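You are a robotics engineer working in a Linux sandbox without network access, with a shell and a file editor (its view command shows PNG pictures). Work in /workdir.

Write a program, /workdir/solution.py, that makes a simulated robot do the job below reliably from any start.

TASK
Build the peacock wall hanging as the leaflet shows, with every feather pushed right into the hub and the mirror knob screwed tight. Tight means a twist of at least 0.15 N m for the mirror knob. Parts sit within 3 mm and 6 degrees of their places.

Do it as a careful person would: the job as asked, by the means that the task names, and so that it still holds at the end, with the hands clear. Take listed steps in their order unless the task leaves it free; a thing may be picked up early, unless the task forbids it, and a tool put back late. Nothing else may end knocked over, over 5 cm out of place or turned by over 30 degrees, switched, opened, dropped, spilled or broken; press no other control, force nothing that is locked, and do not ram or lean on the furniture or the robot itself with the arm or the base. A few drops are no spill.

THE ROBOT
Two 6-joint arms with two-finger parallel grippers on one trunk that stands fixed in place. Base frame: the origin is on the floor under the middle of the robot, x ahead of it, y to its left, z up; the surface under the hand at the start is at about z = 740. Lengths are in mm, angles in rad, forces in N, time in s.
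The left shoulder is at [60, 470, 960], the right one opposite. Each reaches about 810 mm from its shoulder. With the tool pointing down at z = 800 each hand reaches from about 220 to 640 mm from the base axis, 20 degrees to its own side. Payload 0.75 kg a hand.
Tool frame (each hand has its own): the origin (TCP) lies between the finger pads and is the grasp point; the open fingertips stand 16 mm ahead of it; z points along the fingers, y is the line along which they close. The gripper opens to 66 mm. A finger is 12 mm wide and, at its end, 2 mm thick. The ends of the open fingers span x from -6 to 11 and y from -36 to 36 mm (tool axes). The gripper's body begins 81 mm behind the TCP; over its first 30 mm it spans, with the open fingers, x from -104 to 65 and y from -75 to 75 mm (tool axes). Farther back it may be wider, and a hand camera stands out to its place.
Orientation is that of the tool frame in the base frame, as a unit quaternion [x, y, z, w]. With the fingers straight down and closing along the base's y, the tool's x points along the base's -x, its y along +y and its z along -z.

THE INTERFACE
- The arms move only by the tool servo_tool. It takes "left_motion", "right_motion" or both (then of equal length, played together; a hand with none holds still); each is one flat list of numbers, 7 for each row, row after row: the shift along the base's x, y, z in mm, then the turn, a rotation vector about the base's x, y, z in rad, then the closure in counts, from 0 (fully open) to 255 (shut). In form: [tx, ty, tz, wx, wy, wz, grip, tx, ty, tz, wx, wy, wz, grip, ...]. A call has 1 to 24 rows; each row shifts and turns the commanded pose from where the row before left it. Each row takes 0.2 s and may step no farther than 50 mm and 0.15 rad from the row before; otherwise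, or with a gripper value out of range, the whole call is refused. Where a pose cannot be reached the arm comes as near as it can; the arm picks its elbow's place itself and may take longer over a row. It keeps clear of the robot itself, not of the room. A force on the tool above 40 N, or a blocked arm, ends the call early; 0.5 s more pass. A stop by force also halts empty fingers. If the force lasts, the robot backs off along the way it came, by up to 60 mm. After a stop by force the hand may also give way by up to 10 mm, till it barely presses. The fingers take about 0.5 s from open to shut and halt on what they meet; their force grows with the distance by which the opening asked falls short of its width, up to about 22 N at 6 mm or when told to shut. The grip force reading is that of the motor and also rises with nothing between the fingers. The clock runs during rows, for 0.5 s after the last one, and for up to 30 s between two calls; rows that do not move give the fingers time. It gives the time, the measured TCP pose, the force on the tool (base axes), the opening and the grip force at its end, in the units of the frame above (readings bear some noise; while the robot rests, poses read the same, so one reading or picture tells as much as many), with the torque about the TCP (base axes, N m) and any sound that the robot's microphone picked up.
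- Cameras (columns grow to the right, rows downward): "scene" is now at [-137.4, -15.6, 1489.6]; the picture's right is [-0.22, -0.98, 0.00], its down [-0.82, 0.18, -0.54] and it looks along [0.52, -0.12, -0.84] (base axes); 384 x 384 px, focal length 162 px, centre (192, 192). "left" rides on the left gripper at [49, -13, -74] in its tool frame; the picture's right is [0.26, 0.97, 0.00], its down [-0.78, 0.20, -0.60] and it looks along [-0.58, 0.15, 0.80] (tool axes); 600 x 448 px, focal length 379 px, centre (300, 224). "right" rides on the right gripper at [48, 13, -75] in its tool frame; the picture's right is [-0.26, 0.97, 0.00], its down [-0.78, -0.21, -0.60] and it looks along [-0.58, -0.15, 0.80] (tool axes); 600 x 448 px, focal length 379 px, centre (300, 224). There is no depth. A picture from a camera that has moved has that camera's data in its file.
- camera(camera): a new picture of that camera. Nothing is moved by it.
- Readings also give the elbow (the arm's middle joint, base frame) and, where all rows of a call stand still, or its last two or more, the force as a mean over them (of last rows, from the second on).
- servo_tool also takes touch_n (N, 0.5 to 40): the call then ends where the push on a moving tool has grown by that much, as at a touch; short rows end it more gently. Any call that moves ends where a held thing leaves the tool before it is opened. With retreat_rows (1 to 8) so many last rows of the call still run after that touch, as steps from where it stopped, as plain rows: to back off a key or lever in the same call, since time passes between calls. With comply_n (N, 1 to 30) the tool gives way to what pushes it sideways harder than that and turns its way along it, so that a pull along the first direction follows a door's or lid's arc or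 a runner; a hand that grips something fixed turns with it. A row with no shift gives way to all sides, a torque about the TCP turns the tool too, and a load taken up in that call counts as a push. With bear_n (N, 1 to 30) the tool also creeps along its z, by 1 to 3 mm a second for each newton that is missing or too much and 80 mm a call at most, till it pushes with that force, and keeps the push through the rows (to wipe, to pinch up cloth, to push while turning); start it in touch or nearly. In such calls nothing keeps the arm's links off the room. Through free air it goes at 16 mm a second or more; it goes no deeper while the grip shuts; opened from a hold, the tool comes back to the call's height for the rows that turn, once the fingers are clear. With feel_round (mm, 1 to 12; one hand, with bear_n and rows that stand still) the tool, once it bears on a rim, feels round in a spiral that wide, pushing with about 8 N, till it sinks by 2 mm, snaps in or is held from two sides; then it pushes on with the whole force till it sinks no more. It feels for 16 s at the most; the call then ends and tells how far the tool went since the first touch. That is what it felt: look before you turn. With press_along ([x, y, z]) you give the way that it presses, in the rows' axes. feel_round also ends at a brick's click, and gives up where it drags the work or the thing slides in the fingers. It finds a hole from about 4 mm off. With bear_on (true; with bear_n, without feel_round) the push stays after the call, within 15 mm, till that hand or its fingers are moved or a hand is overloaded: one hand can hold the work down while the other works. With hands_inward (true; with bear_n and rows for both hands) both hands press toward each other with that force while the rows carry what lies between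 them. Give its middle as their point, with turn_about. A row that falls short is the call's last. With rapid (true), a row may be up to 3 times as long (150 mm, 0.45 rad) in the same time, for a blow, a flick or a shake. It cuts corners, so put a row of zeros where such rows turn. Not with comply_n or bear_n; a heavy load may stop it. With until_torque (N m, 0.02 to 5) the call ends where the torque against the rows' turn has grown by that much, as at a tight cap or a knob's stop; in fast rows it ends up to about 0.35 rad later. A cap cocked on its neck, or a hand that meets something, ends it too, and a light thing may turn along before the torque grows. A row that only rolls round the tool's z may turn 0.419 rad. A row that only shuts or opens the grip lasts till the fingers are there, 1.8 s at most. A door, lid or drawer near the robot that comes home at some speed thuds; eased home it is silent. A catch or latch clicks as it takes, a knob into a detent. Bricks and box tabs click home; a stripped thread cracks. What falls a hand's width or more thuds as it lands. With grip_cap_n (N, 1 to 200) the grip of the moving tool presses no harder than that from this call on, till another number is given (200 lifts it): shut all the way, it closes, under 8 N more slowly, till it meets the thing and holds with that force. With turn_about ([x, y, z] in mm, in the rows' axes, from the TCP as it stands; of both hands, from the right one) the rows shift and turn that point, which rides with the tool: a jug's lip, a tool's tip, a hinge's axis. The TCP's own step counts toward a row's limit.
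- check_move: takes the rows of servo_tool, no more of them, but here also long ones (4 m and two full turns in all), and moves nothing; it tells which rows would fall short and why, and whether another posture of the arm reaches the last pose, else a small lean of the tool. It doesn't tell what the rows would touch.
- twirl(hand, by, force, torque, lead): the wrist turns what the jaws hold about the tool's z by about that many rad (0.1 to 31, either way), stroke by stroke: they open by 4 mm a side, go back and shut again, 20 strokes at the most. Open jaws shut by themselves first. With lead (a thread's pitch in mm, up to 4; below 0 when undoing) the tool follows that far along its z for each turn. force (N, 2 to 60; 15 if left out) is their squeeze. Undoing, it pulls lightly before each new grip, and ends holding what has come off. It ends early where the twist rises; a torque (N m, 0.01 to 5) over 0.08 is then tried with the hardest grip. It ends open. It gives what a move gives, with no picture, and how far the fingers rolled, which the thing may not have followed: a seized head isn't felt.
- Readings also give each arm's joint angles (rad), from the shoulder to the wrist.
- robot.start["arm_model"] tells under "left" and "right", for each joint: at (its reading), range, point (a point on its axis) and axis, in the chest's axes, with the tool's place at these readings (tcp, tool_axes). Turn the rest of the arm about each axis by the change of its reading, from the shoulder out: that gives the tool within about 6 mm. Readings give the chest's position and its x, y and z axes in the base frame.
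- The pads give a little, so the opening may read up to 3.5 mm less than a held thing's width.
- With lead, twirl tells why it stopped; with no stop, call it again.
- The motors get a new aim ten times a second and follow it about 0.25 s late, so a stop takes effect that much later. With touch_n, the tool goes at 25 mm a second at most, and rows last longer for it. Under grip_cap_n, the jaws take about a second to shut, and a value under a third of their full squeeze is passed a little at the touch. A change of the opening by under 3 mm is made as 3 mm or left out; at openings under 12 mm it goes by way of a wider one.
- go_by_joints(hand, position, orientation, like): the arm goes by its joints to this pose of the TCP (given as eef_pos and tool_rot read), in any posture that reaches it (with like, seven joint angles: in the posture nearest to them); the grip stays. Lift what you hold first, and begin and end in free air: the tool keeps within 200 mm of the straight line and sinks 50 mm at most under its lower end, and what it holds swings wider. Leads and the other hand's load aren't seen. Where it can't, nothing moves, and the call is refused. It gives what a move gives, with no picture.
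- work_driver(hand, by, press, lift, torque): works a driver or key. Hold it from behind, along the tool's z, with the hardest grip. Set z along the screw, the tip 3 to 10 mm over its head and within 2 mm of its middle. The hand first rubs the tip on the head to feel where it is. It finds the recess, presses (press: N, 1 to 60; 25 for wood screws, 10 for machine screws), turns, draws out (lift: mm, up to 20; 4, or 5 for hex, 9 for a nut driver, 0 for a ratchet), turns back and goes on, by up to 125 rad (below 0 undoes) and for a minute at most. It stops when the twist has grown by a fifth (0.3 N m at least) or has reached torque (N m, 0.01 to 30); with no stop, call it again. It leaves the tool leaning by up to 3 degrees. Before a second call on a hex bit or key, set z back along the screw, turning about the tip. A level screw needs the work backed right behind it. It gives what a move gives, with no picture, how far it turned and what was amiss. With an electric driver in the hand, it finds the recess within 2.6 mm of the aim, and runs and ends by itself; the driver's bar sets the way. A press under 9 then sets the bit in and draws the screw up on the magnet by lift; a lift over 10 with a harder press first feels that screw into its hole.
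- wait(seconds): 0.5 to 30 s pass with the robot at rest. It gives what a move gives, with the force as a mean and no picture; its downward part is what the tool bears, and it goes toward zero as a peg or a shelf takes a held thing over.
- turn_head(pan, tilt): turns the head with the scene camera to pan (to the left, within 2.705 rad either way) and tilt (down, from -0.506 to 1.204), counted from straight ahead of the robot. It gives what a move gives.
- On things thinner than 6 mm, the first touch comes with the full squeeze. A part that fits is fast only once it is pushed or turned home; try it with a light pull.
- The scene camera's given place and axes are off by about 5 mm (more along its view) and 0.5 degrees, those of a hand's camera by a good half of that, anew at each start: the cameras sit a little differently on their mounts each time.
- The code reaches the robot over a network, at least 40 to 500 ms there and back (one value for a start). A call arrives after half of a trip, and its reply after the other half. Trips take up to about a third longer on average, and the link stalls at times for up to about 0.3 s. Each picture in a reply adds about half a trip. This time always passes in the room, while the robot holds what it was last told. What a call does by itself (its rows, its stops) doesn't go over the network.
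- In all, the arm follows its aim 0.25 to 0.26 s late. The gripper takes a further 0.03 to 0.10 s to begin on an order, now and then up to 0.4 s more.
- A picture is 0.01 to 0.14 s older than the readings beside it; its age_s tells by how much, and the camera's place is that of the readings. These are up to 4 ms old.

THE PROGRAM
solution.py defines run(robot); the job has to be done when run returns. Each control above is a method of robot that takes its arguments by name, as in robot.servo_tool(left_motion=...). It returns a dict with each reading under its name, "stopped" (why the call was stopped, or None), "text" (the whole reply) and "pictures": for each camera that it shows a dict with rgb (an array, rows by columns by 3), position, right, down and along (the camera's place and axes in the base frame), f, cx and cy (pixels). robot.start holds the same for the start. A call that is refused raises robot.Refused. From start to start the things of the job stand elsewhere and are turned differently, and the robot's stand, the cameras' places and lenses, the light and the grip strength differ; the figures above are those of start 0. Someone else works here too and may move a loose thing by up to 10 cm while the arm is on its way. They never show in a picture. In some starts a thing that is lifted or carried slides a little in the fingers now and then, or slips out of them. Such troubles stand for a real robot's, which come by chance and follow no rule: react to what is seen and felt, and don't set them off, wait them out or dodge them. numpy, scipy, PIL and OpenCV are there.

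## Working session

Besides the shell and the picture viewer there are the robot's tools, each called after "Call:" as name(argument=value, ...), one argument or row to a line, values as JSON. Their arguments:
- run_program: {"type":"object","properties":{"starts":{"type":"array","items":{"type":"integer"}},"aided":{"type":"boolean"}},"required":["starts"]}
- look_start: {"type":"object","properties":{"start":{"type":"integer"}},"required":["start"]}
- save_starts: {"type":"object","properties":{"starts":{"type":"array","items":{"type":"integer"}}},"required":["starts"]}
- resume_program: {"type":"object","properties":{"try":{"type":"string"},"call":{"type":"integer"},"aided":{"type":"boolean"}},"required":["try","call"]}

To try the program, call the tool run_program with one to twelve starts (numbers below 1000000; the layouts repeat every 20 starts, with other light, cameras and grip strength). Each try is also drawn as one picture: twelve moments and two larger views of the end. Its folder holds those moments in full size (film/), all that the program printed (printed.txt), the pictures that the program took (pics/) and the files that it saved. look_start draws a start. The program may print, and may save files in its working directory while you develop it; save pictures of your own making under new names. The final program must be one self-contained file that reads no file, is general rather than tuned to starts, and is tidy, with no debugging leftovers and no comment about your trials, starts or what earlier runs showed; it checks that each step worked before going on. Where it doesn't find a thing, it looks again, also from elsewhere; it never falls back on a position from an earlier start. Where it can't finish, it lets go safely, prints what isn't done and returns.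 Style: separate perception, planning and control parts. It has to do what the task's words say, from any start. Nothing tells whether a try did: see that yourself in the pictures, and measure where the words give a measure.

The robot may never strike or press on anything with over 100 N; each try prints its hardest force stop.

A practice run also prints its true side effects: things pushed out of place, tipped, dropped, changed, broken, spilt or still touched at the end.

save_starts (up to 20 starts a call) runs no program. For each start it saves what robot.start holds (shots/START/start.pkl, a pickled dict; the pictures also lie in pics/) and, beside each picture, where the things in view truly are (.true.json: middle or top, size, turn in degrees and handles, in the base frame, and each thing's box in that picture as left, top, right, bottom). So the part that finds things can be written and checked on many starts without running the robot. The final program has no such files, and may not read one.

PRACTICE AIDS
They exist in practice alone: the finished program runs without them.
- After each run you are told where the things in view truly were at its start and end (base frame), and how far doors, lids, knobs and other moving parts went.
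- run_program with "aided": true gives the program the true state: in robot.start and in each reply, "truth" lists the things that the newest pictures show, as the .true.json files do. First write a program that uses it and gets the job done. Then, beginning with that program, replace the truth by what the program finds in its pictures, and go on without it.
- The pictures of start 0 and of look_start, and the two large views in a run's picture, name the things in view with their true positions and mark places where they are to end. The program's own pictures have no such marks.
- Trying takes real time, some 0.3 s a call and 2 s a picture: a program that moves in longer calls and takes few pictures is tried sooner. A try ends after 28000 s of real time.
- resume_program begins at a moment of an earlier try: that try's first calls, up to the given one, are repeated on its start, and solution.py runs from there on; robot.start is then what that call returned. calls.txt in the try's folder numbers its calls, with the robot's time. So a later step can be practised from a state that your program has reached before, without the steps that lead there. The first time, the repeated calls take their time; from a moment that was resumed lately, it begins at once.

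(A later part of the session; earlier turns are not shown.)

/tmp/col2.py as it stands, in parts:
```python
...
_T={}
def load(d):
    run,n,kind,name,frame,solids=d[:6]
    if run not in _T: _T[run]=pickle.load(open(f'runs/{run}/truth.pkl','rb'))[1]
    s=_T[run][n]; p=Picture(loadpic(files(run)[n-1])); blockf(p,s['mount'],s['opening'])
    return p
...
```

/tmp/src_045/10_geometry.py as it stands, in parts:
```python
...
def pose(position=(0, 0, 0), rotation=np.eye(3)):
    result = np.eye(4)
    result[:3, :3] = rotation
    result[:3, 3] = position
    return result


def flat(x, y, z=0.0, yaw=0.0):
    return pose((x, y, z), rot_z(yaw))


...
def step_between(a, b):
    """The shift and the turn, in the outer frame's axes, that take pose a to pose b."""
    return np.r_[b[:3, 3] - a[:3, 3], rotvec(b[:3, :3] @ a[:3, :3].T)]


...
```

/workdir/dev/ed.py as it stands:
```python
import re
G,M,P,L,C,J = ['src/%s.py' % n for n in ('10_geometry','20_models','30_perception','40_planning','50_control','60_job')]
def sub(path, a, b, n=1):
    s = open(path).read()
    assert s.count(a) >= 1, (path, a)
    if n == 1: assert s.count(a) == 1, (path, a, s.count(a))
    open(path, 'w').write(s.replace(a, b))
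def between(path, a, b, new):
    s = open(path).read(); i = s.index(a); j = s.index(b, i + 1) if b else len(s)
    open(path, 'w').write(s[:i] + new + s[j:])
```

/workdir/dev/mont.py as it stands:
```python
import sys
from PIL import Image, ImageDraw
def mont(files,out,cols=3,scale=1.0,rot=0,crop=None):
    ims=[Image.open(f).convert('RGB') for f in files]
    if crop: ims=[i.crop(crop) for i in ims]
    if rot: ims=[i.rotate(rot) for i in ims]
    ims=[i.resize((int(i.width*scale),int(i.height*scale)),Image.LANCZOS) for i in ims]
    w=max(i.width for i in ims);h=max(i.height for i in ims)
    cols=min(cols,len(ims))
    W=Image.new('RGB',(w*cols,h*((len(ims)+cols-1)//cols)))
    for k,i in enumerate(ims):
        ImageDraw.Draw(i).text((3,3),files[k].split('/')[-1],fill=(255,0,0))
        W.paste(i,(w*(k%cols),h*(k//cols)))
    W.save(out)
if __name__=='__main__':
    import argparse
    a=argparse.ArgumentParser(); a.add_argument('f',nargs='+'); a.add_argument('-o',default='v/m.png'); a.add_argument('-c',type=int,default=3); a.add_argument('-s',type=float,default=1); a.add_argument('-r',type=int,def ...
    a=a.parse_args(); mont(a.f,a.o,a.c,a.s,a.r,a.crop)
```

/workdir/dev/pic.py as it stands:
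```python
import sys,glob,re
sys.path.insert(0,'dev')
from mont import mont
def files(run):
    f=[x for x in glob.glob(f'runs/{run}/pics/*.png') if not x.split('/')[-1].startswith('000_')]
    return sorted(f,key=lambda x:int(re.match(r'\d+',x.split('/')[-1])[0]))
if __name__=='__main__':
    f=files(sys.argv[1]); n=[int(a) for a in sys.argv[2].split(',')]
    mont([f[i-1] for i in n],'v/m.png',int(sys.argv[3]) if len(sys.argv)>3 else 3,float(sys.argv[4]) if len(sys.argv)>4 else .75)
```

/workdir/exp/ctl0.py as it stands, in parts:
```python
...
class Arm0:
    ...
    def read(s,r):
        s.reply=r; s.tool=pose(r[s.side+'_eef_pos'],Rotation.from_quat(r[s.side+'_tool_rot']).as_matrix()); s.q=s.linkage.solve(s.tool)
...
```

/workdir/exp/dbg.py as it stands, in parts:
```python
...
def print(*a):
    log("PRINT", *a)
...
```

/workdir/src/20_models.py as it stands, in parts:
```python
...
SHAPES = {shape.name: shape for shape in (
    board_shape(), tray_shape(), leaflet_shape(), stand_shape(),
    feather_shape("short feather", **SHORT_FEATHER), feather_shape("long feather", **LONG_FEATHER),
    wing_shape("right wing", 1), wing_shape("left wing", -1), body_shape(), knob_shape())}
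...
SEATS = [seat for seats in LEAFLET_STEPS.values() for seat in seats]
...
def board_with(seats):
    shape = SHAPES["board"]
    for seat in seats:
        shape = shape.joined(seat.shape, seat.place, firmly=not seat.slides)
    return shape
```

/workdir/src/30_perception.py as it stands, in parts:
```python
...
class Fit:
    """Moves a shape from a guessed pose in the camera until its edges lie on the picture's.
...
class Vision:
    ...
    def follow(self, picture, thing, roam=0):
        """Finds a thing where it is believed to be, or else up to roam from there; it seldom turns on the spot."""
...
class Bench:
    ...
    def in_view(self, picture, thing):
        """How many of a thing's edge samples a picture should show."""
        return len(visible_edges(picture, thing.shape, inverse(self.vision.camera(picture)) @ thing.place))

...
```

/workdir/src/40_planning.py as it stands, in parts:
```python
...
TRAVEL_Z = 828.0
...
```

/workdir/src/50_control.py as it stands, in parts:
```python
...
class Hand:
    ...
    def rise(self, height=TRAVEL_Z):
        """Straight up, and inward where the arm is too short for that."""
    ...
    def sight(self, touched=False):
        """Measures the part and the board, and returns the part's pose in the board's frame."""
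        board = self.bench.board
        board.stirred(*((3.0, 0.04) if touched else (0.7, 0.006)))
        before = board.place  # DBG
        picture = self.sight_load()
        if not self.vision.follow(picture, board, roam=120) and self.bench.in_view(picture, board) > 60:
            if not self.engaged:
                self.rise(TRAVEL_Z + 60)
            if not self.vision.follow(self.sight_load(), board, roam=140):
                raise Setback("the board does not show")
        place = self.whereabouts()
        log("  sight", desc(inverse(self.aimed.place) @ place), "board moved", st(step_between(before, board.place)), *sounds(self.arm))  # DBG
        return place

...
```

```bash
cd /workdir && grep -E "MOVE|PRINT|RETRY|EXAMINED|dragged" runs/062_start5506/log.txt | cut -c1-170 | head -125
```

```text
  40/018 MOVE left board [486.9 159.0 753.2 | -0.0 -0.0 -164.7] w6 lean(-0 -0) cost 0.0 [446.9 132.3 753.2 | -0.0 -0.0 -164.7] 
  53/021   dragged [445.0 132.9 753.1 | -0.0 -0.0 -163.0]
  53/021 MOVE left board [445.0 132.9 753.1 | -0.0 -0.0 -163.0] w6 lean(-0 -0) cost 0.0 [405.0 102.9 753.1 | -0.0 -0.0 -163.0] 
  66/024   dragged [403.9 102.4 753.2 | -0.0 -0.0 -161.5]
  66/024 MOVE left board [403.9 102.4 753.2 | -0.0 -0.0 -161.5] w6 lean(0 -0) cost 0.0 [363.9 82.4 753.2 | -0.0 -0.0 -161.5] 
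  79/027   dragged [362.3 83.0 753.0 | -0.0 -0.0 -161.4]
  79/027 MOVE right short feather [361.7 -303.0 745.1 | 0.0 0.0 -2.1] w24 lean(0 -0) cost 0.0 seat 0 
 104/035 MOVE right short feather [371.3 -146.1 745.1 | 0.0 0.0 12.5] w24 lean(0 -0) cost 0.0 seat 1 
 106/036 RETRY approach
 106/036 MOVE right short feather [366.9 -190.9 745.0 | 0.0 0.0 -2.7] w24 lean(0 -0) cost 0.0 seat 1 
 129/044 MOVE right short feather [369.6 -134.6 744.7 | 0.0 0.0 -2.1] w24 lean(-20 -0) cost 3.7 seat 2 
 148/051 RETRY press short feather
 155/053 MOVE right short feather [364.3 -246.7 744.9 | 0.0 0.0 -2.4] w24 lean(0 -0) cost 4.7 [299.5 -117.7 740.0 | 0.0 0.0 60.0] 
 173/057 MOVE left short feather [298.5 -119.4 740.0 | 0.0 0.0 60.1] w24 lean(-10 -0) cost 0.7 seat 3 
 201/066 MOVE left long feather [487.2 523.2 745.4 | -0.0 -0.0 -98.3] w30 lean(0 -0) cost 0.0 seat 5 
 225/074 MOVE left long feather [372.4 540.9 746.5 | -0.0 -0.0 -98.6] w30 lean(0 -0) cost 0.0 seat 8 
 242/080 RETRY enter long feather
 255/084 MOVE left long feather [545.1 515.4 746.5 | -0.0 -0.0 -98.4] w30 lean(10 -0) cost 1.1 seat 6 
 280/092 MOVE left long feather [428.7 532.1 746.0 | -0.0 -0.0 -98.4] w30 lean(10 -0) cost 1.1 seat 7 
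 290/095 PRINT Setback: stopped in row 11 (left hand): the held thing left the tool; the commanded pose is now the measured one
 299/098   EXAMINED long feather area 1183 tilt 1 [502.9 462.8 745.3 | -1.3 0.3 -138.3] 2.0 745.0
 299/098 MOVE left long feather [502.9 462.8 745.0 | -0.0 -0.0 -138.3] w30 lean(10 -0) cost 1.1 seat 7 
 324/106 MOVE left board [339.1 105.0 752.6 | -0.0 -0.0 -160.6] w6 lean(0 -0) cost 0.0 [379.1 105.0 752.6 | -0.0 -0.0 -160.6] 
 338/109   dragged [378.3 100.9 752.7 | -0.0 -0.0 -161.7]
 338/109 MOVE left long feather [670.8 389.4 740.4 | 0.0 0.0 45.1] w7 lean(10 -12) cost 7.9 [585.5 367.0 745.0 | 0.0 0.0 90.0] 
 356/113 MOVE left long feather [589.4 366.5 745.0 | 0.0 0.0 90.1] w30 lean(0 -0) cost 0.0 seat 4 
 364/115 PRINT Setback: stopped in row 4 (left hand): the held thing left the tool; the commanded pose is now the measured one
 373/118   EXAMINED long feather area 1082 tilt 1 [593.1 363.4 743.0 | 1.3 -0.4 95.0] 2.0 743.0
 373/118 MOVE left long feather [593.1 363.4 745.0 | 0.0 0.0 95.0] w30 lean(0 -0) cost 0.0 seat 4 
 399/127 RETRY refit short feather
 401/128 RETRY refit long feather
 401/128 MOVE left short feather [412.2 93.4 752.5 | 0.0 0.0 -10.0] w24 lean(-10 -0) cost 0.7 seat 3 
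 417/133 MOVE left long feather [412.3 106.0 752.6 | 0.0 0.0 8.6] w30 lean(0 -0) cost 0.0 seat 8 
 437/140 MOVE left board [376.2 100.7 752.3 | -0.0 -0.0 -161.0] w6 lean(0 -0) cost 0.0 [416.2 100.7 752.3 | -0.0 -0.0 -161.0] 
 450/143   dragged [413.7 94.3 752.2 | -0.0 -0.0 -161.8]
 450/143 MOVE left board [413.7 94.3 752.2 | -0.0 -0.0 -161.8] w6 lean(0 0) cost 0.0 [413.7 114.3 752.2 | -0.0 -0.0 -161.8] 
 464/146   dragged [409.5 115.9 752.2 | -0.0 -0.0 -162.2]
 464/146 MOVE right right wing [549.5 -239.9 744.2 | 0.0 0.0 79.3] w40 lean(0 0) cost 4.4 [309.7 -61.0 740.0 | 0.0 0.0 30.0] 
 483/150 MOVE left right wing [310.7 -60.4 740.0 | 0.0 0.0 29.7] w40 lean(6 -8) cost 0.4 seat 9 
 507/158 MOVE right left wing [515.1 -151.5 744.7 | 0.0 0.0 -64.4] w40 lean(-6 -8) cost 7.3 [334.2 -29.5 740.0 | 0.0 0.0 30.0] 
 526/162 MOVE left left wing [334.3 -29.4 740.0 | 0.0 0.0 29.9] w40 lean(-0 0) cost 0.0 seat 10 
 552/171 RETRY refit short feather
 552/171 RETRY refit long feather
 554/172 MOVE left short feather [428.8 90.4 752.0 | 0.0 0.0 -49.3] w24 lean(-0 -0) cost 2.2 seat 2 
 556/173 RETRY approach
 556/173 MOVE left short feather [429.2 89.3 751.1 | 0.0 0.0 -49.0] w24 lean(10 2) cost 2.7 seat 2 
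 573/178 MOVE left long feather [438.4 98.1 751.7 | 0.0 0.0 -31.6] w30 lean(10 -0) cost 0.4 seat 7 
 593/185 MOVE left board [406.4 118.6 751.9 | -0.0 -0.0 -162.0] w6 lean(0 0) cost 0.3 [406.4 78.6 751.9 | -0.0 -0.0 -162.0] 
 606/188   dragged [413.2 79.1 751.9 | -0.0 -0.0 -162.7]
 606/188 MOVE right body [555.4 -294.0 745.1 | -0.0 -0.0 -92.8] w40 lean(5 30) cost 9.1 [337.3 168.0 740.0 | 0.0 0.0 -30.0] 
 624/192 MOVE left body [335.9 168.7 740.0 | 0.0 0.0 -29.9] w40 lean(0 -0) cost 0.0 seat 11 
 655/203 RETRY refit long feather
 655/203 RETRY refit long feather
 657/204 MOVE right long feather [400.3 47.9 751.9 | -0.0 -0.0 -112.9] w30 lean(0 -0) cost 0.0 seat 5 
 674/209 MOVE right long feather [424.6 47.3 751.6 | 0.0 0.0 -73.0] w30 lean(0 -0) cost 0.0 seat 6 
 695/216 MOVE right knob [468.3 -289.3 744.9 | -0.0 -0.0 -164.6] w27 lean(-10 -17) cost 2.1 seat 12 
 720/224 RETRY refit short feather
 720/224 RETRY refit short feather
 720/224 RETRY refit short feather
 720/224 RETRY refit long feather
 722/225 MOVE left short feather [412.4 51.2 751.9 | -0.0 -0.0 -91.7] w24 lean(-0 -0) cost 0.9 seat 1 
 724/226 RETRY approach
 724/226 MOVE left short feather [447.4 77.6 751.9 | 0.0 0.0 -12.8] w24 lean(0 -0) cost 1.7 seat 3 
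 727/227 RETRY approach
 733/230   EXAMINED short feather area 60 tilt 3 [417.3 51.8 752.2 | 3.5 -0.2 -95.7] 3.0 750.0
 736/231 MOVE right short feather [415.1 50.3 749.8 | -0.0 -0.0 -91.8] w24 lean(-10 -0) cost 2.0 seat 1 
 747/235 RETRY press short feather
 754/237 MOVE left short feather [450.9 82.2 749.7 | 0.0 0.0 -16.4] w24 lean(10 -0) cost 1.0 seat 3 
 772/242 MOVE left short feather [431.5 62.5 750.2 | 0.0 0.0 -49.6] w24 lean(10 6) cost 5.4 seat 2 
 781/246 PRINT Setback: the board does not show
 786/247 RETRY refit short feather
 786/247 MOVE left short feather [434.0 63.2 751.9 | 0.0 0.0 -53.1] w24 lean(10 2) cost 4.9 seat 2 
 795/251 PRINT Setback: the board does not show
 800/252 RETRY refit short feather
 800/252 MOVE left short feather [433.0 64.4 751.8 | 0.0 0.0 -52.1] w24 lean(10 2) cost 4.9 seat 2 
 809/256 PRINT Setback: the board does not show
 814/257 RETRY refit short feather
 814/257 MOVE left short feather [433.4 64.1 751.7 | 0.0 0.0 -52.6] w24 lean(10 2) cost 4.5 seat 2 
 823/261 PRINT Setback: the board does not show
 828/262 RETRY refit short feather
 828/262 MOVE left short feather [433.8 64.4 751.7 | 0.0 0.0 -53.6] w24 lean(10 2) cost 4.9 seat 2 
 837/266 PRINT Setback: the board does not show
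 844/268 RETRY refit short feather
 844/268 MOVE left short feather [433.9 64.4 751.6 | 0.0 0.0 -53.8] w24 lean(10 2) cost 4.9 seat 2 
 853/272 PRINT Setback: the board does not show
 858/273 RETRY refit short feather
 858/273 MOVE left short feather [434.8 63.9 751.5 | 0.0 0.0 -54.9] w24 lean(10 2) cost 5.9 seat 2 
 864/275 PRINT Setback: the fingers did not get round the short feather
 867/276 RETRY refit short feather
 867/276 MOVE left short feather [434.6 64.3 751.5 | 0.0 0.0 -54.8] w24 lean(10 2) cost 5.9 seat 2 
 876/280 PRINT Setback: the board does not show
 881/281 RETRY refit short feather
 881/281 MOVE left short feather [435.7 62.8 751.4 | 0.0 0.0 -54.8] w24 lean(10 2) cost 5.5 seat 2 
 890/285 PRINT Setback: the board does not show
 895/286 RETRY refit short feather
 895/286 MOVE left short feather [436.6 61.6 751.4 | 0.0 0.0 -54.6] w24 lean(10 2) cost 4.9 seat 2 
 904/290 PRINT Setback: the board does not show
 909/291 RETRY refit short feather
 909/291 MOVE left short feather [436.0 61.8 751.4 | 0.0 0.0 -55.8] w24 lean(10 2) cost 4.0 seat 2 
 918/295 PRINT Setback: the board does not show
 923/296 RETRY refit short feather
 923/296 MOVE left short feather [436.2 61.9 751.4 | 0.0 0.0 -56.2] w24 lean(10 2) cost 4.2 seat 2 
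 932/300 PRINT Setback: the board does not show
 937/301 RETRY refit short feather
 937/301 MOVE left short feather [436.1 62.5 751.4 | 0.0 0.0 -57.0] w24 lean(10 2) cost 4.2 seat 2 
 946/305 PRINT Setback: the board does not show
 951/306 RETRY refit short feather
 951/306 MOVE left short feather [435.9 62.1 751.4 | 0.0 0.0 -57.2] w24 lean(10 2) cost 4.0 seat 2 
 973/313 RETRY alias 5 8
 974/314 RETRY alias 6 8
 974/314 PRINT Setback: the board does not show
 979/315 RETRY alias 29 30
 985/318 MOVE left short feather [327.2 -15.0 749.7 | 0.0 0.0 47.8] w0 lean(-0 0) cost 6.0 [297.9 -8.7 749.7 | 0.0 0.0 47.8] 
 988/319 RETRY approach
 997/323   EXAMINED short feather area 32 tilt 2 [436.4 70.5 753.1 | 0.2 1.7 -66.7] 2.0 751.0
1008/327   EXAMINED short feather area 35 tilt 70 [465.1 70.7 759.7 | 70.5 -3.7 -24.0] 23.0 739.0
1011/328 MOVE left board [402.3 110.1 751.5 | -0.0 -0.0 -161.9] w27 lean(0 0) cost 0.0 [409.0 150.1 751.5 | -0.0 -0.0 -161.9] 
1026/331   dragged [404.3 150.6 751.1 | -0.0 -0.0 -165.8]
1026/331 MOVE left board [404.3 150.6 751.1 | -0.0 -0.0 -165.8] w27 lean(0 0) cost 0.0 [404.3 210.6 751.1 | -0.0 -0.0 -165.8] 
1039/334   dragged [403.3 201.9 751.2 | -0.0 -0.0 -166.6]
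1039/334 MOVE left short feather [439.7 174.4 749.4 | 0.0 0.0 -61.3] w24 lean(-10 -0) cost 0.9 seat 2 
1042/335 RETRY approach
1049/338   EXAMINED long feather area 679 tilt 1 [429.6 183.8 750.9 | -0.5 0.6 -37.0] 1.0 750.0
1068/347   EXAMINED short feather area 148 tilt 6 [432.3 164.5 748.7 | -6.3 1.2 -73.9] 4.0 748.0
1068/347 MOVE left short feather [432.3 164.5 748.7 | -6.3 1.2 -73.9] w24 lean(12 -0) cost 9.4 [403.5 0.0 740.0 | 0.0 0.0 0.0] TUMBLED
```

```bash
cd /workdir && awk -F/ '$1>=695 && $1<=800' runs/062_start5506/log.txt | grep -v "   fit \|route\|carry" | cut -c1-170 | head -120; python3 dev/pic.py 062_start5506 203,222,224,244,245,246 3 0.8
```

```text
 695/216     follow board 373 452
 695/216     check long feather 140 157 180
 695/216   review 8 long feather [0.9 -0.4 -0.0 | -0.0 0.0 0.3] error 1.4
 695/216 MOVE right knob [468.3 -289.3 744.9 | -0.0 -0.0 -164.6] w27 lean(-10 -17) cost 2.1 seat 12 
 698/217     tray 47 47 [496.5 -223.2 740.0 | 0.0 0.0 -2.2]
 698/217     observe [('knob', [468.0, -288.0, 758.0], -163)]
 700/218     follow knob 65 74
 702/218   down [0.2 0.6 0.8 | 0.4 -0.2 -0.0] 45
 703/218   grip 25.7 27
 705/219     in hand 41 63 [0.9 -0.1 -0.7 | 0.2 0.2 0.1] 25.7
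 708/220     in hand 44 62 [0.6 0.0 -1.2 | 0.4 0.1 0.2] 25.7
 708/220     follow board 207 298
 708/220   sight [1.1 0.6 22.8 | 0.2 -0.3 0.5] board moved [-0.1 0.0 -0.0 | 0.0 0.0 -0.1]
 710/221     in hand 43 61 [0.1 -0.1 0.0 | 0.3 0.6 0.1] 25.7
 710/221     follow board 215 303
 710/221   sight [-0.2 1.5 12.9 | -0.2 0.1 0.0] board moved [-0.5 0.1 -0.0 | 0.0 0.0 0.2]
 712/222     in hand 37 58 [1.2 0.2 0.7 | -0.2 0.6 -0.1] 24.9
 712/222     follow board 204 286
 712/222   sight [-0.3 -0.1 5.8 | -0.6 0.6 -0.2] board moved [0.9 0.9 0.0 | 0.0 0.0 0.2]
 717/223     follow board 408 558
 717/223     check knob 78 78 84
 717/223   review 12 knob [0.0 0.1 4.6 | 0.0 -0.1 0.0] error 4.6
 720/224     follow board 390 608
 720/224     check short feather 86 89 126
 720/224   review 0 short feather [0.7 -0.2 -0.0 | 0.0 0.0 2.4] error 1.6
 720/224     check short feather 95 102 126
 720/224   review 1 short feather [1.9 -0.2 -0.0 | 0.0 0.0 0.9] error 2.4
 720/224 RETRY refit short feather
 720/224     check short feather 61 71 126
 720/224   review 2 short feather [3.1 0.4 -0.0 | -0.0 0.0 -0.1] error 3.6
 720/224 RETRY refit short feather
 720/224     check short feather 90 99 126
 720/224   review 3 short feather [2.1 -0.1 -0.0 | 0.0 0.0 -0.3] error 2.7
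 720/224 RETRY refit short feather
 720/224     check long feather 129 130 180
 720/224   review 4 long feather [-0.4 -0.2 -0.0 | 0.0 0.0 1.4] error 1.1
 720/224     check long feather 94 101 180
 720/224   review 5 long feather [0.9 -0.1 -0.0 | 0.0 0.0 0.5] error 1.4
 720/224     check long feather 97 114 180
 720/224   review 6 long feather [0.6 -0.3 -0.0 | 0.0 0.0 2.0] error 1.9
 720/224     check long feather 122 141 180
 720/224   review 7 long feather [3.0 0.2 -0.0 | -0.0 0.0 -2.7] error 4.2
 720/224 RETRY refit long feather
 720/224     check long feather 34 36 180
 720/224     check knob 66 84 84
 720/224   review 12 knob [-0.4 0.2 5.5 | 0.1 0.0 0.0] error 5.5
 722/225     follow board 345 542
 722/225     check long feather 143 157 180
 722/225   review 8 long feather [1.1 -0.3 -0.0 | -0.0 0.0 -0.5] error 1.7
 722/225 MOVE left short feather [412.4 51.2 751.9 | -0.0 -0.0 -91.7] w24 lean(-0 -0) cost 0.9 seat 1 
 724/226     tray 62 70 [480.8 479.0 740.0 | 0.0 0.0 -8.0]
 724/226     follow long feather 95 112
 724/226     observe [('short feather', [413.0, 18.0, 761.0], -91), ('short feather', [457.0, 32.0, 760.0], -52)]
 724/226 RETRY approach
 724/226 MOVE left short feather [447.4 77.6 751.9 | 0.0 0.0 -12.8] w24 lean(0 -0) cost 1.7 seat 3 
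 727/227     follow short feather 21 67
 727/227     observe [('long feather', [488.0, 35.0, 760.0], -35), ('short feather', [480.0, 69.0, 760.0], -12), ('short feather', [455.0, 30.0, 760.0], -49)]
 727/227 RETRY approach
 733/230   EXAMINED short feather area 60 tilt 3 [417.3 51.8 752.2 | 3.5 -0.2 -95.7] 3.0 750.0
 736/231     tray 52 54 [478.5 475.3 740.0 | 0.0 0.0 -8.1]
 736/231     tray 42 42 [496.3 -227.3 740.0 | 0.0 0.0 -2.4]
 736/231     observe [('short feather', [414.0, 18.0, 760.0], -92), ('long feather', [491.0, 35.0, 760.0], -35), ('short feather', [458.0, 32.0, 760.0], -53), ('short fea
 736/231 MOVE right short feather [415.1 50.3 749.8 | -0.0 -0.0 -91.8] w24 lean(-10 -0) cost 2.0 seat 1 
 738/232     tray 186 213 [479.1 481.2 739.6 | 0.0 0.0 -8.1]
 738/232     follow short feather 43 100
 738/232     observe [('long feather', [489.0, 37.0, 760.0], -35), ('short feather', [457.0, 32.0, 760.0], -52), ('short feather', [412.0, 19.0, 761.0], -91)]
 740/233     follow short feather 94 121
 742/233   down [-1.1 -1.1 0.4 | -0.3 0.2 -0.2] 32
 743/233   grip 22.9 24
 744/234     in hand 81 96 [-0.8 0.1 -0.5 | 0.2 0.4 0.9] 22.9
 744/234     follow board 116 249
 744/234   sight [-0.6 0.3 -0.5 | 0.2 0.1 0.3] board moved [0.2 1.0 0.1 | 0.0 0.0 0.3]
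 747/235     in hand 77 94 [0.8 1.0 2.5 | 0.2 2.8 -1.2] 22.9
 747/235     follow board 123 265
 747/235   sight [1.7 0.1 -0.4 | 0.6 -2.3 1.2] board moved [0.4 3.9 0.0 | 0.0 0.0 -0.1]
 747/235 RETRY press short feather
 749/236     in hand 76 93 [0.8 0.7 1.9 | -0.4 2.2 -0.6] 22.7
 749/236     follow board 106 254
 749/236   sight [-1.3 -0.3 -0.2 | 0.2 -1.6 1.4] board moved [-1.2 3.8 -0.0 | 0.0 0.0 -0.8]
 754/237     follow board 326 587
 754/237     check short feather 90 102 126
 754/237   review 1 short feather [-0.1 -0.4 -0.0 | 0.0 -0.0 2.0] error 1.0
 754/237 MOVE left short feather [450.9 82.2 749.7 | 0.0 0.0 -16.4] w24 lean(10 -0) cost 1.0 seat 3 
 758/238     observe [('short feather', [478.0, 76.0, 760.0], -13), ('long feather', [486.0, 42.0, 760.0], -36), ('short feather', [453.0, 37.0, 760.0], -50)]
 760/239     follow short feather 96 119
 762/239   down [-0.9 0.2 -0.1 | 0.1 0.1 0.1] 32
 763/239   grip 22.9 24
 764/240     in hand 73 81 [0.4 -0.3 -0.4 | 0.6 0.8 0.4] 22.9
 764/240     follow board 53 62
 764/240   sight [1.2 -0.3 -1.4 | 0.8 -0.9 0.8] board moved [0.2 -0.8 -0.1 | 0.0 0.0 -0.6]
 767/241     in hand 67 89 [-0.3 0.2 0.3 | 0.3 -0.0 -0.2] 22.9
 767/241     follow board 48 61
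 767/241   sight [-1.6 0.1 0.3 | 0.1 0.3 -0.6] board moved [-1.3 0.0 0.0 | 0.0 0.0 1.0]
 772/242     follow board 377 590
 772/242     check short feather 92 101 126
 772/242   review 3 short feather [-0.5 0.1 -0.0 | -0.0 0.0 -0.4] error 0.2
 772/242 MOVE left short feather [431.5 62.5 750.2 | 0.0 0.0 -49.6] w24 lean(10 6) cost 5.4 seat 2 
 774/243     tray 86 93 [491.9 -227.6 739.9 | 0.0 0.0 -2.2]
 774/243     observe [('long feather', [485.0, 43.0, 760.0], -36), ('short feather', [451.0, 39.0, 760.0], -47)]
 776/244     follow short feather 91 112
 778/244   down [-1.4 -0.7 -0.7 | -0.1 0.0 0.1] 32
 779/244   grip 23.1 24
 780/245     in hand 72 73 [-0.4 -0.6 -0.7 | -0.8 0.2 0.9] 23.1
 780/245     follow board 29 70
 781/246     in hand 72 73 [-0.1 0.1 0.4 | -0.2 -0.2 0.0] 23.1
 781/246     follow board 28 70
 781/246 PRINT Setback: the board does not show
 786/247     follow board 33 54
 786/247     check short feather 85 90 126
 786/247   review 2 short feather [5.4 -0.3 -0.0 | -0.0 0.0 -0.9] error 6.0
 786/247 RETRY refit short feather
 786/247 MOVE left short feather [434.0 63.2 751.9 | 0.0 0.0 -53.1] w24 lean(10 2) cost 4.9 seat 2 
 788/248     tray 77 89 [491.2 -227.4 739.9 | 0.0 0.0 -2.3]
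 788/248     observe [('long feather', [485.0, 43.0, 760.0], -36), ('short feather', [453.0, 38.0, 760.0], -53)]
 790/249     follow short feather 95 115
 792/249   down [-0.6 2.2 -1.0 | 0.2 0.3 0.1] 32
 793/249   grip 22.9 24
 794/250     in hand 73 75 [0.1 0.5 -0.2 | 0.1 -0.2 -0.9] 22.9
 794/250     follow board 34 77
 795/251     in hand 74 76 [0.4 -0.6 -1.0 | 0.4 0.5 -0.6] 22.9
```

View /workdir/v/m.png

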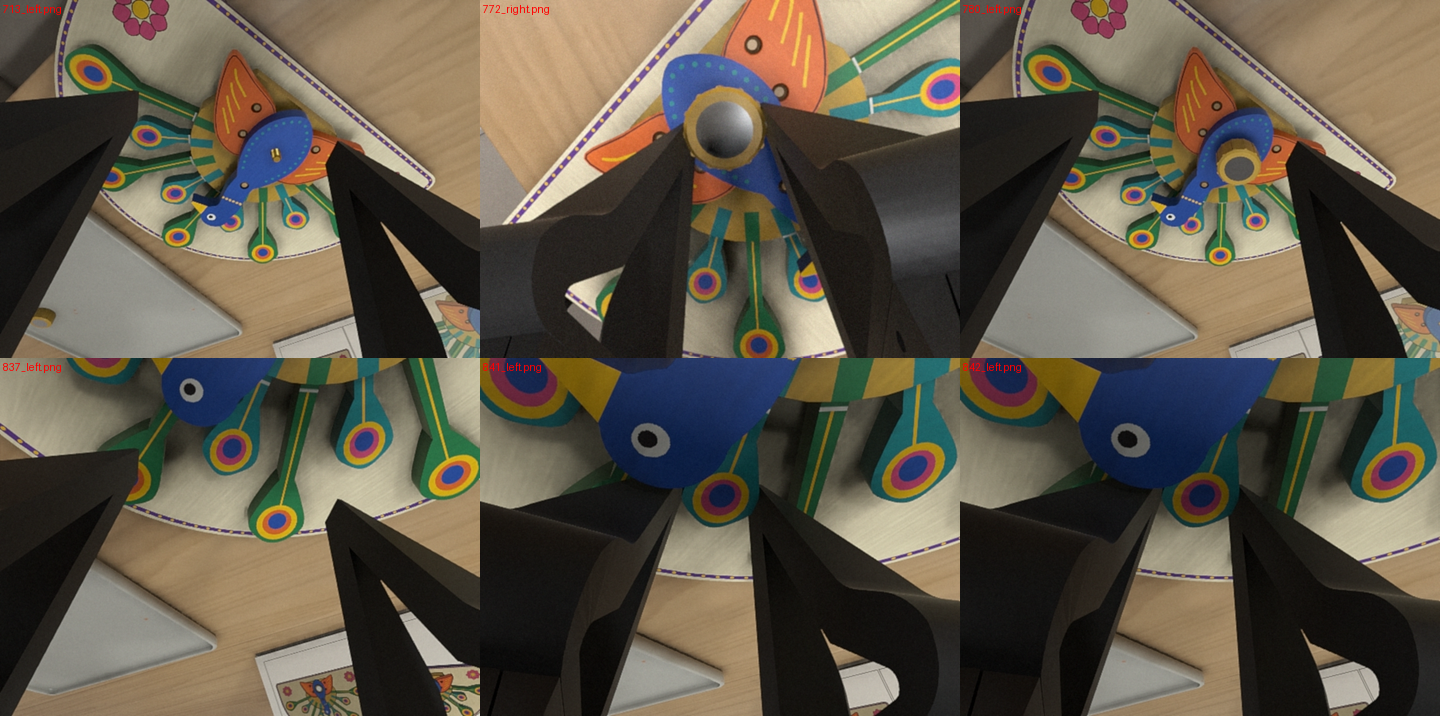

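```bash
cd /workdir && awk -F/ '$1>=951' runs/062_start5506/log.txt | grep -E "MOVE|PRINT|RETRY|EXAMINED|dragged|review|release" | cut -c1-170 | head -90; python3 dev/pic.py 062_start5506 313,315,334,347,363,365 3 0.7
```

```text
 951/306   review 2 short feather [6.3 2.6 -0.0 | -0.0 0.0 -1.1] error 7.1
 951/306 RETRY refit short feather
 951/306 MOVE left short feather [435.9 62.1 751.4 | 0.0 0.0 -57.2] w24 lean(10 2) cost 4.0 seat 2 
 973/313 RETRY alias 5 8
 974/314 RETRY alias 6 8
 974/314 PRINT Setback: the board does not show
 979/315 RETRY alias 29 30
 985/318 MOVE left short feather [327.2 -15.0 749.7 | 0.0 0.0 47.8] w0 lean(-0 0) cost 6.0 [297.9 -8.7 749.7 | 0.0 0.0 47.8] 
 988/319 RETRY approach
 997/323   EXAMINED short feather area 32 tilt 2 [436.4 70.5 753.1 | 0.2 1.7 -66.7] 2.0 751.0
1008/327   EXAMINED short feather area 35 tilt 70 [465.1 70.7 759.7 | 70.5 -3.7 -24.0] 23.0 739.0
1011/328 MOVE left board [402.3 110.1 751.5 | -0.0 -0.0 -161.9] w27 lean(0 0) cost 0.0 [409.0 150.1 751.5 | -0.0 -0.0 -161.9] 
1026/331   dragged [404.3 150.6 751.1 | -0.0 -0.0 -165.8]
1026/331 MOVE left board [404.3 150.6 751.1 | -0.0 -0.0 -165.8] w27 lean(0 0) cost 0.0 [404.3 210.6 751.1 | -0.0 -0.0 -165.8] 
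1039/334   dragged [403.3 201.9 751.2 | -0.0 -0.0 -166.6]
1039/334 MOVE left short feather [439.7 174.4 749.4 | 0.0 0.0 -61.3] w24 lean(-10 -0) cost 0.9 seat 2 
1042/335 RETRY approach
1049/338   EXAMINED long feather area 679 tilt 1 [429.6 183.8 750.9 | -0.5 0.6 -37.0] 1.0 750.0
1059/343   review 7 long feather [0.7 -0.5 -0.0 | -0.0 0.0 1.4] error 1.5
1068/347   EXAMINED short feather area 148 tilt 6 [432.3 164.5 748.7 | -6.3 1.2 -73.9] 4.0 748.0
1068/347 MOVE left short feather [432.3 164.5 748.7 | -6.3 1.2 -73.9] w24 lean(12 -0) cost 9.4 [403.5 0.0 740.0 | 0.0 0.0 0.0] TUMBLED
1079/347   release [403.1 1.0 741.4 | -0.0 0.1 0.0] [-0.3 1.0 0.3 | -0.0 0.1 0.0]
1089/350   EXAMINED short feather area 485 tilt 1 [403.2 -2.8 740.6 | 0.9 -0.4 5.0] 1.0 741.0
1089/350 MOVE right short feather [403.2 -2.8 740.0 | 0.0 0.0 5.0] w24 lean(10 -0) cost 5.3 [315.5 -32.0 740.0 | 0.0 0.0 90.0] 
1106/354   release [317.0 -31.3 741.6 | -0.0 -0.4 89.7] [1.7 0.6 1.3 | 0.2 -0.3 -0.3]
1109/354 MOVE left short feather [317.0 -31.3 740.0 | 0.0 0.0 89.7] w24 lean(-10 -0) cost 0.8 seat 2 
1135/362   review 2 short feather [-0.4 -0.0 0.0 | 0.0 -0.0 0.8] error 0.4
1137/363   review 0 short feather [-0.0 0.3 -0.0 | 0.0 0.0 -1.5] error 0.8
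1137/363   review 1 short feather [0.7 0.2 -0.0 | 0.0 0.0 -0.7] error 1.3
1137/363   review 2 short feather [-0.8 -0.2 -0.0 | 0.0 0.0 0.9] error 0.4
1137/363   review 3 short feather [0.1 -0.6 -0.0 | -0.0 0.0 0.4] error 0.7
1137/363   review 4 long feather [-0.2 0.2 -0.0 | 0.0 0.0 -0.9] error 0.7
1137/363   review 6 long feather [3.6 0.1 -0.0 | 0.0 0.0 -1.3] error 4.2
1137/363 RETRY refit long feather
1137/363   review 7 long feather [0.8 -0.4 -0.0 | 0.0 0.0 1.2] error 1.5
1137/363   review 8 long feather [1.4 -0.3 -0.0 | -0.0 0.0 0.1] error 1.9
1139/364   review 5 long feather [1.2 0.4 -0.0 | 0.0 0.0 -1.8] error 2.1
1152/370   EXAMINED knob area 0 tilt 156 [444.2 213.1 808.3 | 93.9 128.8 -20.9] 11.0 790.0
1165/375   EXAMINED knob area 40 tilt 179 [396.4 229.8 799.9 | 65.0 166.6 1.3] 1.0 786.0
1176/379   EXAMINED knob area 55 tilt 90 [402.1 227.5 796.3 | -83.1 -46.0 57.1] 27.0 783.0
1185/383   EXAMINED knob area 143 tilt 178 [395.6 233.1 798.6 | 115.3 136.6 -2.3] 1.0 784.0
1192/386   EXAMINED knob area 119 tilt 20 [399.7 229.9 791.6 | -14.9 16.6 82.0] 9.0 787.0
1192/386 MOVE left knob [399.7 229.9 791.6 | -14.9 16.6 82.0] w27 lean(1 4) cost 0.0 [405.5 330.0 740.0 | 0.0 0.0 0.0] TUMBLED
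1201/386   release [406.8 330.3 742.5 | 0.1 -0.2 0.2] [1.3 0.2 1.5 | 0.1 -0.2 0.2]
1212/389   EXAMINED knob area 269 tilt 1 [407.9 330.9 741.1 | -0.4 0.4 19.6] 0.0 741.0
1212/389 MOVE left long feather [411.7 174.0 749.9 | 0.0 0.0 -75.1] w30 lean(0 -0) cost 0.0 seat 6 
1229/394   review 6 long feather [-0.6 0.0 -0.0 | 0.0 0.0 0.2] error 0.2
1229/394 MOVE left knob [407.9 330.9 740.0 | 0.0 0.0 19.6] w27 lean(0 -0) cost 0.0 seat 12 
1232/395 RETRY approach
1232/395 MOVE left knob [405.6 332.6 740.0 | -0.0 -0.0 -165.3] w27 lean(0 -0) cost 0.0 seat 12 
1253/402   review 12 knob [0.1 -0.4 5.9 | -0.6 0.4 -0.0] error 5.9
1255/403   review 0 short feather [0.3 0.3 -0.0 | 0.0 0.0 -1.3] error 0.9
1255/403   review 1 short feather [1.0 0.1 -0.0 | 0.0 0.0 -0.7] error 1.5
1255/403   review 2 short feather [0.5 -0.1 -0.0 | 0.0 0.0 0.5] error 1.0
1255/403   review 3 short feather [-0.0 -0.6 -0.0 | -0.0 0.0 0.3] error 0.7
1255/403   review 4 long feather [-0.2 0.2 -0.0 | 0.0 0.0 -0.6] error 0.4
1255/403   review 6 long feather [-0.0 0.3 -0.0 | 0.0 0.0 -0.1] error 0.5
1255/403   review 7 long feather [0.9 -0.4 -0.0 | 0.0 0.0 1.2] error 1.5
1255/403   review 8 long feather [1.2 -0.3 -0.0 | -0.0 0.0 0.1] error 1.8
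1255/403   review 12 knob [-0.3 0.2 5.4 | 0.2 0.4 -0.0] error 5.4
1257/404   review 5 long feather [2.1 0.1 -0.0 | 0.0 0.0 -1.5] error 2.9
1257/404 RETRY refit long feather
1257/404 MOVE left long feather [388.1 179.5 751.1 | -0.0 -0.0 -117.0] w30 lean(0 -0) cost 0.0 seat 5 
1273/409   review 5 long feather [-0.8 -0.4 -0.0 | 0.0 0.0 -0.1] error 0.5
1275/410   review 0 short feather [0.2 0.3 -0.0 | 0.0 0.0 -1.3] error 0.9
1275/410   review 1 short feather [1.0 0.0 -0.0 | 0.0 0.0 -0.6] error 1.5
1275/410   review 2 short feather [0.4 -0.2 -0.0 | 0.0 0.0 0.7] error 0.9
1275/410   review 3 short feather [0.0 -0.5 -0.0 | -0.0 0.0 0.2] error 0.7
1275/410   review 4 long feather [-0.2 0.2 -0.0 | 0.0 0.0 -0.6] error 0.5
1275/410   review 6 long feather [-0.3 0.3 -0.0 | 0.0 0.0 -0.2] error 0.3
1275/410   review 7 long feather [0.8 -0.4 -0.0 | 0.0 0.0 1.2] error 1.5
1275/410   review 8 long feather [1.2 -0.3 -0.0 | -0.0 0.0 0.1] error 1.8
1275/410   review 12 knob [-0.3 0.2 5.4 | 0.2 0.3 -0.0] error 5.4
1277/411   review 5 long feather [0.2 -0.4 -0.0 | 0.0 0.0 -0.0] error 0.8
1279/412   review 0 short feather [0.2 0.2 -0.0 | 0.0 0.0 -1.3] error 0.9
1279/412   review 1 short feather [1.0 0.1 -0.0 | 0.0 0.0 -0.7] error 1.6
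1279/412   review 2 short feather [0.5 0.1 -0.0 | 0.0 0.0 0.4] error 1.0
1279/412   review 3 short feather [-0.1 -0.7 -0.0 | -0.0 0.0 0.4] error 0.7
1279/412   review 4 long feather [-0.3 0.2 -0.0 | 0.0 0.0 -0.6] error 0.4
1279/412   review 5 long feather [-0.1 -0.3 -0.0 | 0.0 -0.0 -0.1] error 0.5
1279/412   review 6 long feather [-0.1 0.3 -0.0 | 0.0 0.0 -0.2] error 0.4
1279/412   review 7 long feather [0.9 -0.4 -0.0 | 0.0 0.0 1.2] error 1.6
1279/412   review 8 long feather [1.3 -0.3 -0.0 | -0.0 0.0 0.0] error 1.8
1279/412   review 12 knob [-0.3 0.2 5.3 | 0.3 0.4 -0.0] error 5.3
1502/421   review 0 short feather [0.2 0.2 -0.0 | 0.0 0.0 -1.1] error 0.8
1502/421   review 1 short feather [1.0 0.1 -0.0 | 0.0 0.0 -0.6] error 1.5
1502/421   review 2 short feather [0.1 -0.1 0.0 | 0.0 0.0 0.5] error 0.7
1502/421   review 3 short feather [-0.2 -0.7 -0.0 | -0.0 0.0 0.3] error 0.6
1502/421   review 4 long feather [-0.2 0.3 -0.0 | 0.0 0.0 -0.5] error 0.4
1502/421   review 5 long feather [0.1 -0.2 -0.0 | 0.0 0.0 -0.1] error 0.6
```

View /workdir/v/m.png

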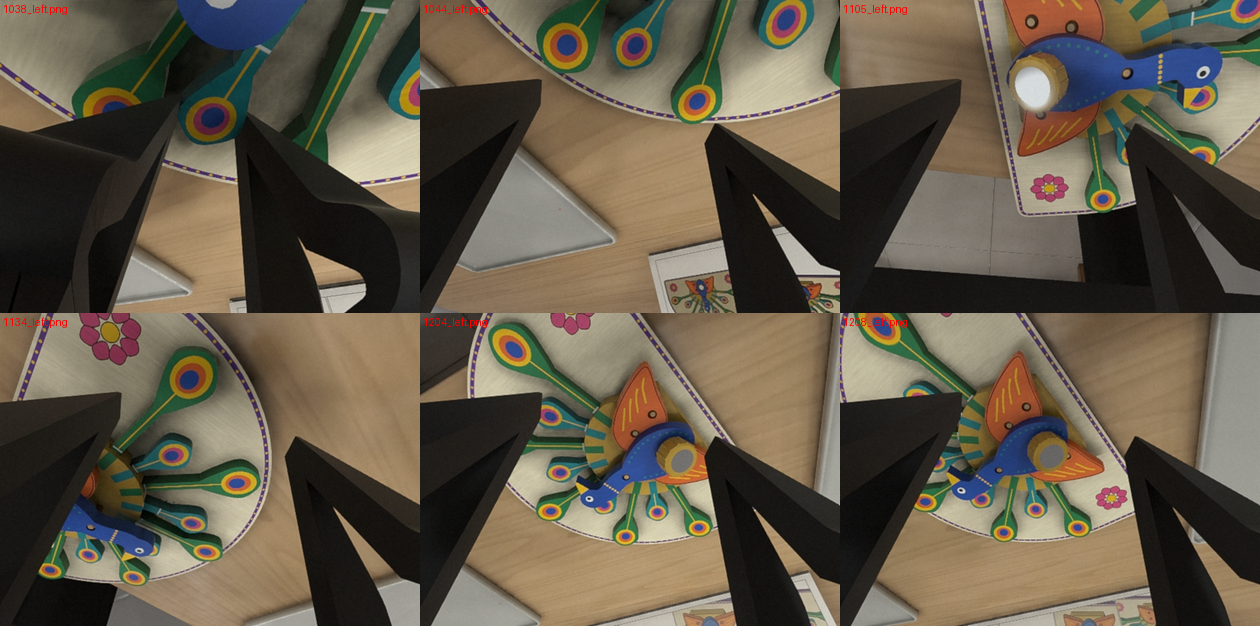

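```bash
cd /workdir && cp -r src /tmp/src_062 && python3 - <<'E'
exec(open('dev/ed.py').read())
sub(C,"""        if not self.vision.follow(picture, board, roam=120) and self.bench.in_view(picture, board) > 60:
            if not self.engaged:
                self.rise(TRAVEL_Z + 60)
            if not""","""        seen = self.vision.follow(picture, board, roam=0 if self.engaged else 120)
        if not (seen or self.engaged) and self.bench.in_view(picture, board) > 60:
            self.rise(TRAVEL_Z + 60)
            if not""",1)
E
cat > /tmp/col4.py <<'E'
__name__='x'
exec(open('/tmp/col2.py').read())
from multiprocessing import Pool
import copy as cp
def variant(sh,changes):
    s=cp.copy(sh); s.edges=sh.edges.copy()
    for old,new in changes:
        m=np.all(np.abs(sh.edges['contrast']-old)<0.02,1); s.edges['contrast'][m]=new
    return s
V={'old':[], 
 'new':[((0.05,0.54,0),(0.08,0.36,0.14)),((1.4,1.27,0.85),(0.62,0.6,0.6)),((-0.18,0.42,0.74),(-0.05,0.33,0.45)),
        ((0.4,0.23,-0.54),(0.45,0.34,-0.12)),((-0.11,0.1,0.93),(-0.15,0.02,0.55)),((0.12,0.97,1.95),(0.1,0.5,1.0))],
 'new2':[((0.05,0.54,0),(0.08,0.36,0.14)),((1.4,1.27,0.85),(0.62,0.6,0.6))]}
S_={k:{n:variant(SHAPES[n],v) for n in ('right wing','left wing','body','knob')} for k,v in V.items()}
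def one(d):
    p=load(d); out={}
    if d[2]=='check':
        s=_T[d[0]][d[1]]; seat=[x for x in SEATS if x.shape.name==d[3]][0]
        p.solids=[(pr,d[5][0][3]@at) for pr,at in board_with(tuple(SEATS[i] for i in s['filled'] if SEATS[i] is not seat)).solids]
    for k in V:
        sh=S_[k][d[3]]
        f=Fit(p,sh,d[4]@pose((0.7,-0.7,1)),(2,2,4,.03,.03,.03))
        g=[Fit(p,sh,d[4]@flat(x,y,0,yaw),(4,4,5,.03,.03,.1)).share for x,y,yaw in ((25,30,1),(-30,-20,2.5))]
        out[k]=(f.share,max(g),step_between(d[4],f.frame))
    return out
DD=[d for i,d in enumerate(D) if d[2]!='in hand' and (d[3]!='knob' or i%2) or i%3==0]
with Pool(2) as P: R=P.map(one,DD,20)
for key in sorted({(d[3].split()[-1],d[2]) for d in DD}):
    rs=[r for d,r in zip(DD,R) if (d[3].split()[-1],d[2])==key]
    print(key,len(rs))
    for k in V: print('    ',k,'true',np.percentile([r[k][0] for r in rs],[0,5,50]),'false',np.percentile([r[k][1] for r in rs],[50,95,100]),'shift',np.std([r[k][2][:3]-r['old'][2][:3] for r in rs],0),np.mean([r[k][2][:3]-r['old'][2][:3] for r in rs],0))
E
time python3 /tmp/col4.py
```

```text
Traceback (most recent call last):
  File "/tmp/col4.py", line 27, in <module>
    with Pool(2) as P: R=P.map(one,DD,20)
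                         ~~~~~^^^^^^^^^^^
_pickle.PicklingError: Can't pickle <function one at 0x7f882b1f3920>: attribute lookup one on x failed

real	0m0.658s
user	0m0.734s
sys	0m0.072s
```

```bash
cd /workdir && sed -i "s/^from multiprocessing import Pool/from multiprocessing import Pool; __name__='__main__'/" /tmp/col4.py && time python3 /tmp/col4.py
```

```text
('body', 'check') 46
     old true [0.62 0.67 0.83] false [0.07 0.1  0.12] shift [0. 0. 0.] [0. 0. 0.]
     new true [0.62 0.67 0.83] false [0.07 0.11 0.12] shift [0.   0.   0.01] [-0. -0.  0.]
     new2 true [0.62 0.67 0.83] false [0.07 0.1  0.12] shift [0. 0. 0.] [0. 0. 0.]
('body', 'follow') 28
     old true [0.49 0.7  0.89] false [0.03 0.06 0.1 ] shift [0. 0. 0.] [0. 0. 0.]
     new true [0.49 0.72 0.92] false [0.04 0.06 0.1 ] shift [0.   0.   0.01] [-0.  0. -0.]
     new2 true [0.49 0.7  0.89] false [0.03 0.06 0.1 ] shift [0. 0. 0.] [0. 0. 0.]
('body', 'in hand') 54
     old true [0.56 0.65 0.8 ] false [0.05 0.09 0.12] shift [0. 0. 0.] [0. 0. 0.]
     new true [0.61 0.68 0.81] false [0.06 0.1  0.13] shift [0.01 0.01 0.01] [ 0.  0. -0.]
     new2 true [0.56 0.65 0.8 ] false [0.05 0.09 0.12] shift [0. 0. 0.] [0. 0. 0.]
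('knob', 'check') 149
     old true [0.56 0.63 0.77] false [0.12 0.23 0.62] shift [0. 0. 0.] [0. 0. 0.]
     new true [0.61 0.75 0.79] false [0.13 0.25 0.62] shift [0.03 0.15 0.44] [ 0.    0.02 -0.06]
     new2 true [0.56 0.63 0.77] false [0.12 0.23 0.62] shift [0. 0. 0.] [0. 0. 0.]
('knob', 'follow') 14
     old true [0.62 0.63 0.72] false [0.   0.01 0.02] shift [0. 0. 0.] [0. 0. 0.]
     new true [0.55 0.57 0.74] false [0.   0.02 0.02] shift [0.07 0.41 1.07] [ 0.01 -0.18  0.56]
     new2 true [0.62 0.63 0.72] false [0.   0.01 0.02] shift [0. 0. 0.] [0. 0. 0.]
('knob', 'in hand') 23
     old true [0.58 0.61 0.78] false [0.06 0.14 0.15] shift [0. 0. 0.] [0. 0. 0.]
     new true [0.67 0.69 0.79] false [0.09 0.16 0.21] shift [0.03 0.04 0.16] [-0.   -0.01  0.02]
     new2 true [0.58 0.61 0.78] false [0.06 0.14 0.15] shift [0. 0. 0.] [0. 0. 0.]
('wing', 'check') 121
     old true [0.39 0.44 0.68] false [0.09 0.18 0.27] shift [0. 0. 0.] [0. 0. 0.]
     new true [0.65 0.72 0.87] false [0.12 0.2  0.27] shift [0.1  0.19 0.54] [ 0.02 -0.07  0.2 ]
     new2 true [0.44 0.6  0.81] false [0.11 0.2  0.28] shift [0.05 0.05 0.13] [ 0.01  0.02 -0.06]
('wing', 'follow') 62
     old true [0.57 0.78 0.92] false [0.01 0.06 0.12] shift [0. 0. 0.] [0. 0. 0.]
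     new true [0.76 0.8  0.91] false [0.03 0.1  0.15] shift [0.04 0.04 0.25] [ 0.01 -0.02  0.15]
     new2 true [0.75 0.78 0.91] false [0.02 0.09 0.15] shift [0.02 0.03 0.09] [-0.01  0.   -0.01]
('wing', 'in hand') 117
     old true [0.49 0.54 0.65] false [0.06 0.18 0.5 ] shift [0. 0. 0.] [0. 0. 0.]
     new true [0.53 0.62 0.76] false [0.09 0.22 0.5 ] shift [0.08 0.19 0.3 ] [ 0.02  0.06 -0.13]
     new2 true [0.53 0.6  0.69] false [0.08 0.16 0.5 ] shift [0.06 0.16 0.22] [ 0.01  0.05 -0.09]
real	0m43.054s
user	1m23.069s
sys	0m0.303s
```

```bash
cd /workdir && python3 - <<'E'
s=open('/tmp/col4.py').read()
i=s.index("V={"); j=s.index("S_={")
s=s[:i]+"""V={'old':[], 'a':[((0.4,0.23,-0.54),(0.45,0.34,-0.12))], 'b':[((0.4,0.23,-0.54),(0.28,0.16,-0.38)),((-0.11,0.1,0.93),(-0.08,0.07,0.62))],
 'c':[((0.4,0.23,-0.54),(0.35,0.24,-0.22)),((-0.11,0.1,0.93),(-0.08,0.07,0.62))]}
"""+s[j:]
s=s.replace("DD=[d for i,d in enumerate(D) if d[2]!='in hand' and (d[3]!='knob' or i%2) or i%3==0]","DD=[d for d in D if d[3]=='knob']")
open('/tmp/col5.py','w').write(s)
E
python3 /tmp/col5.py; grep -n "straw\|mirror\"" src/*.py
```

```text
('knob', 'check') 225
     old true [0.56 0.66 0.77] false [0.12 0.23 0.62] shift [0. 0. 0.] [0. 0. 0.]
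     a true [0.62 0.75 0.79] false [0.12 0.25 0.62] shift [0.03 0.15 0.42] [ 0.    0.01 -0.05]
     b true [0.7  0.75 0.79] false [0.12 0.25 0.62] shift [0.01 0.05 0.14] [ 0.    0.01 -0.03]
     c true [0.63 0.75 0.79] false [0.13 0.25 0.62] shift [0.03 0.13 0.36] [ 0.    0.02 -0.06]
('knob', 'follow') 21
     old true [0.62 0.63 0.75] false [0.   0.   0.02] shift [0. 0. 0.] [0. 0. 0.]
     a true [0.53 0.54 0.76] false [0.   0.   0.02] shift [0.07 0.35 0.94] [ 0.02 -0.11  0.3 ]
     b true [0.66 0.67 0.76] false [0.   0.01 0.02] shift [0.03 0.07 0.25] [-0.01  0.02 -0.01]
     c true [0.55 0.62 0.76] false [0.   0.01 0.02] shift [0.05 0.33 0.85] [ 0.   -0.07  0.22]
('knob', 'in hand') 68
     old true [0.54 0.6  0.77] false [0.06 0.15 0.25] shift [0. 0. 0.] [0. 0. 0.]
     a true [0.57 0.68 0.8 ] false [0.07 0.18 0.25] shift [0.03 0.03 0.13] [-0.01 -0.02  0.05]
     b true [0.69 0.74 0.8 ] false [0.07 0.18 0.25] shift [0.02 0.02 0.08] [ 0.    0.   -0.03]
     c true [0.62 0.74 0.81] false [0.08 0.18 0.25] shift [0.03 0.03 0.11] [-0.   -0.01  0.01]
src/20_models.py:10:    straw=(181, 161, 105))
src/20_models.py:219:    shape.add_slab((WING_OUTLINE * mirror)[::side], "straw")
src/20_models.py:247:    shape.add_oval((0, 0), 8.85, 8.85, KNOB_HEIGHT, "mirror", "gold", count=48)
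```

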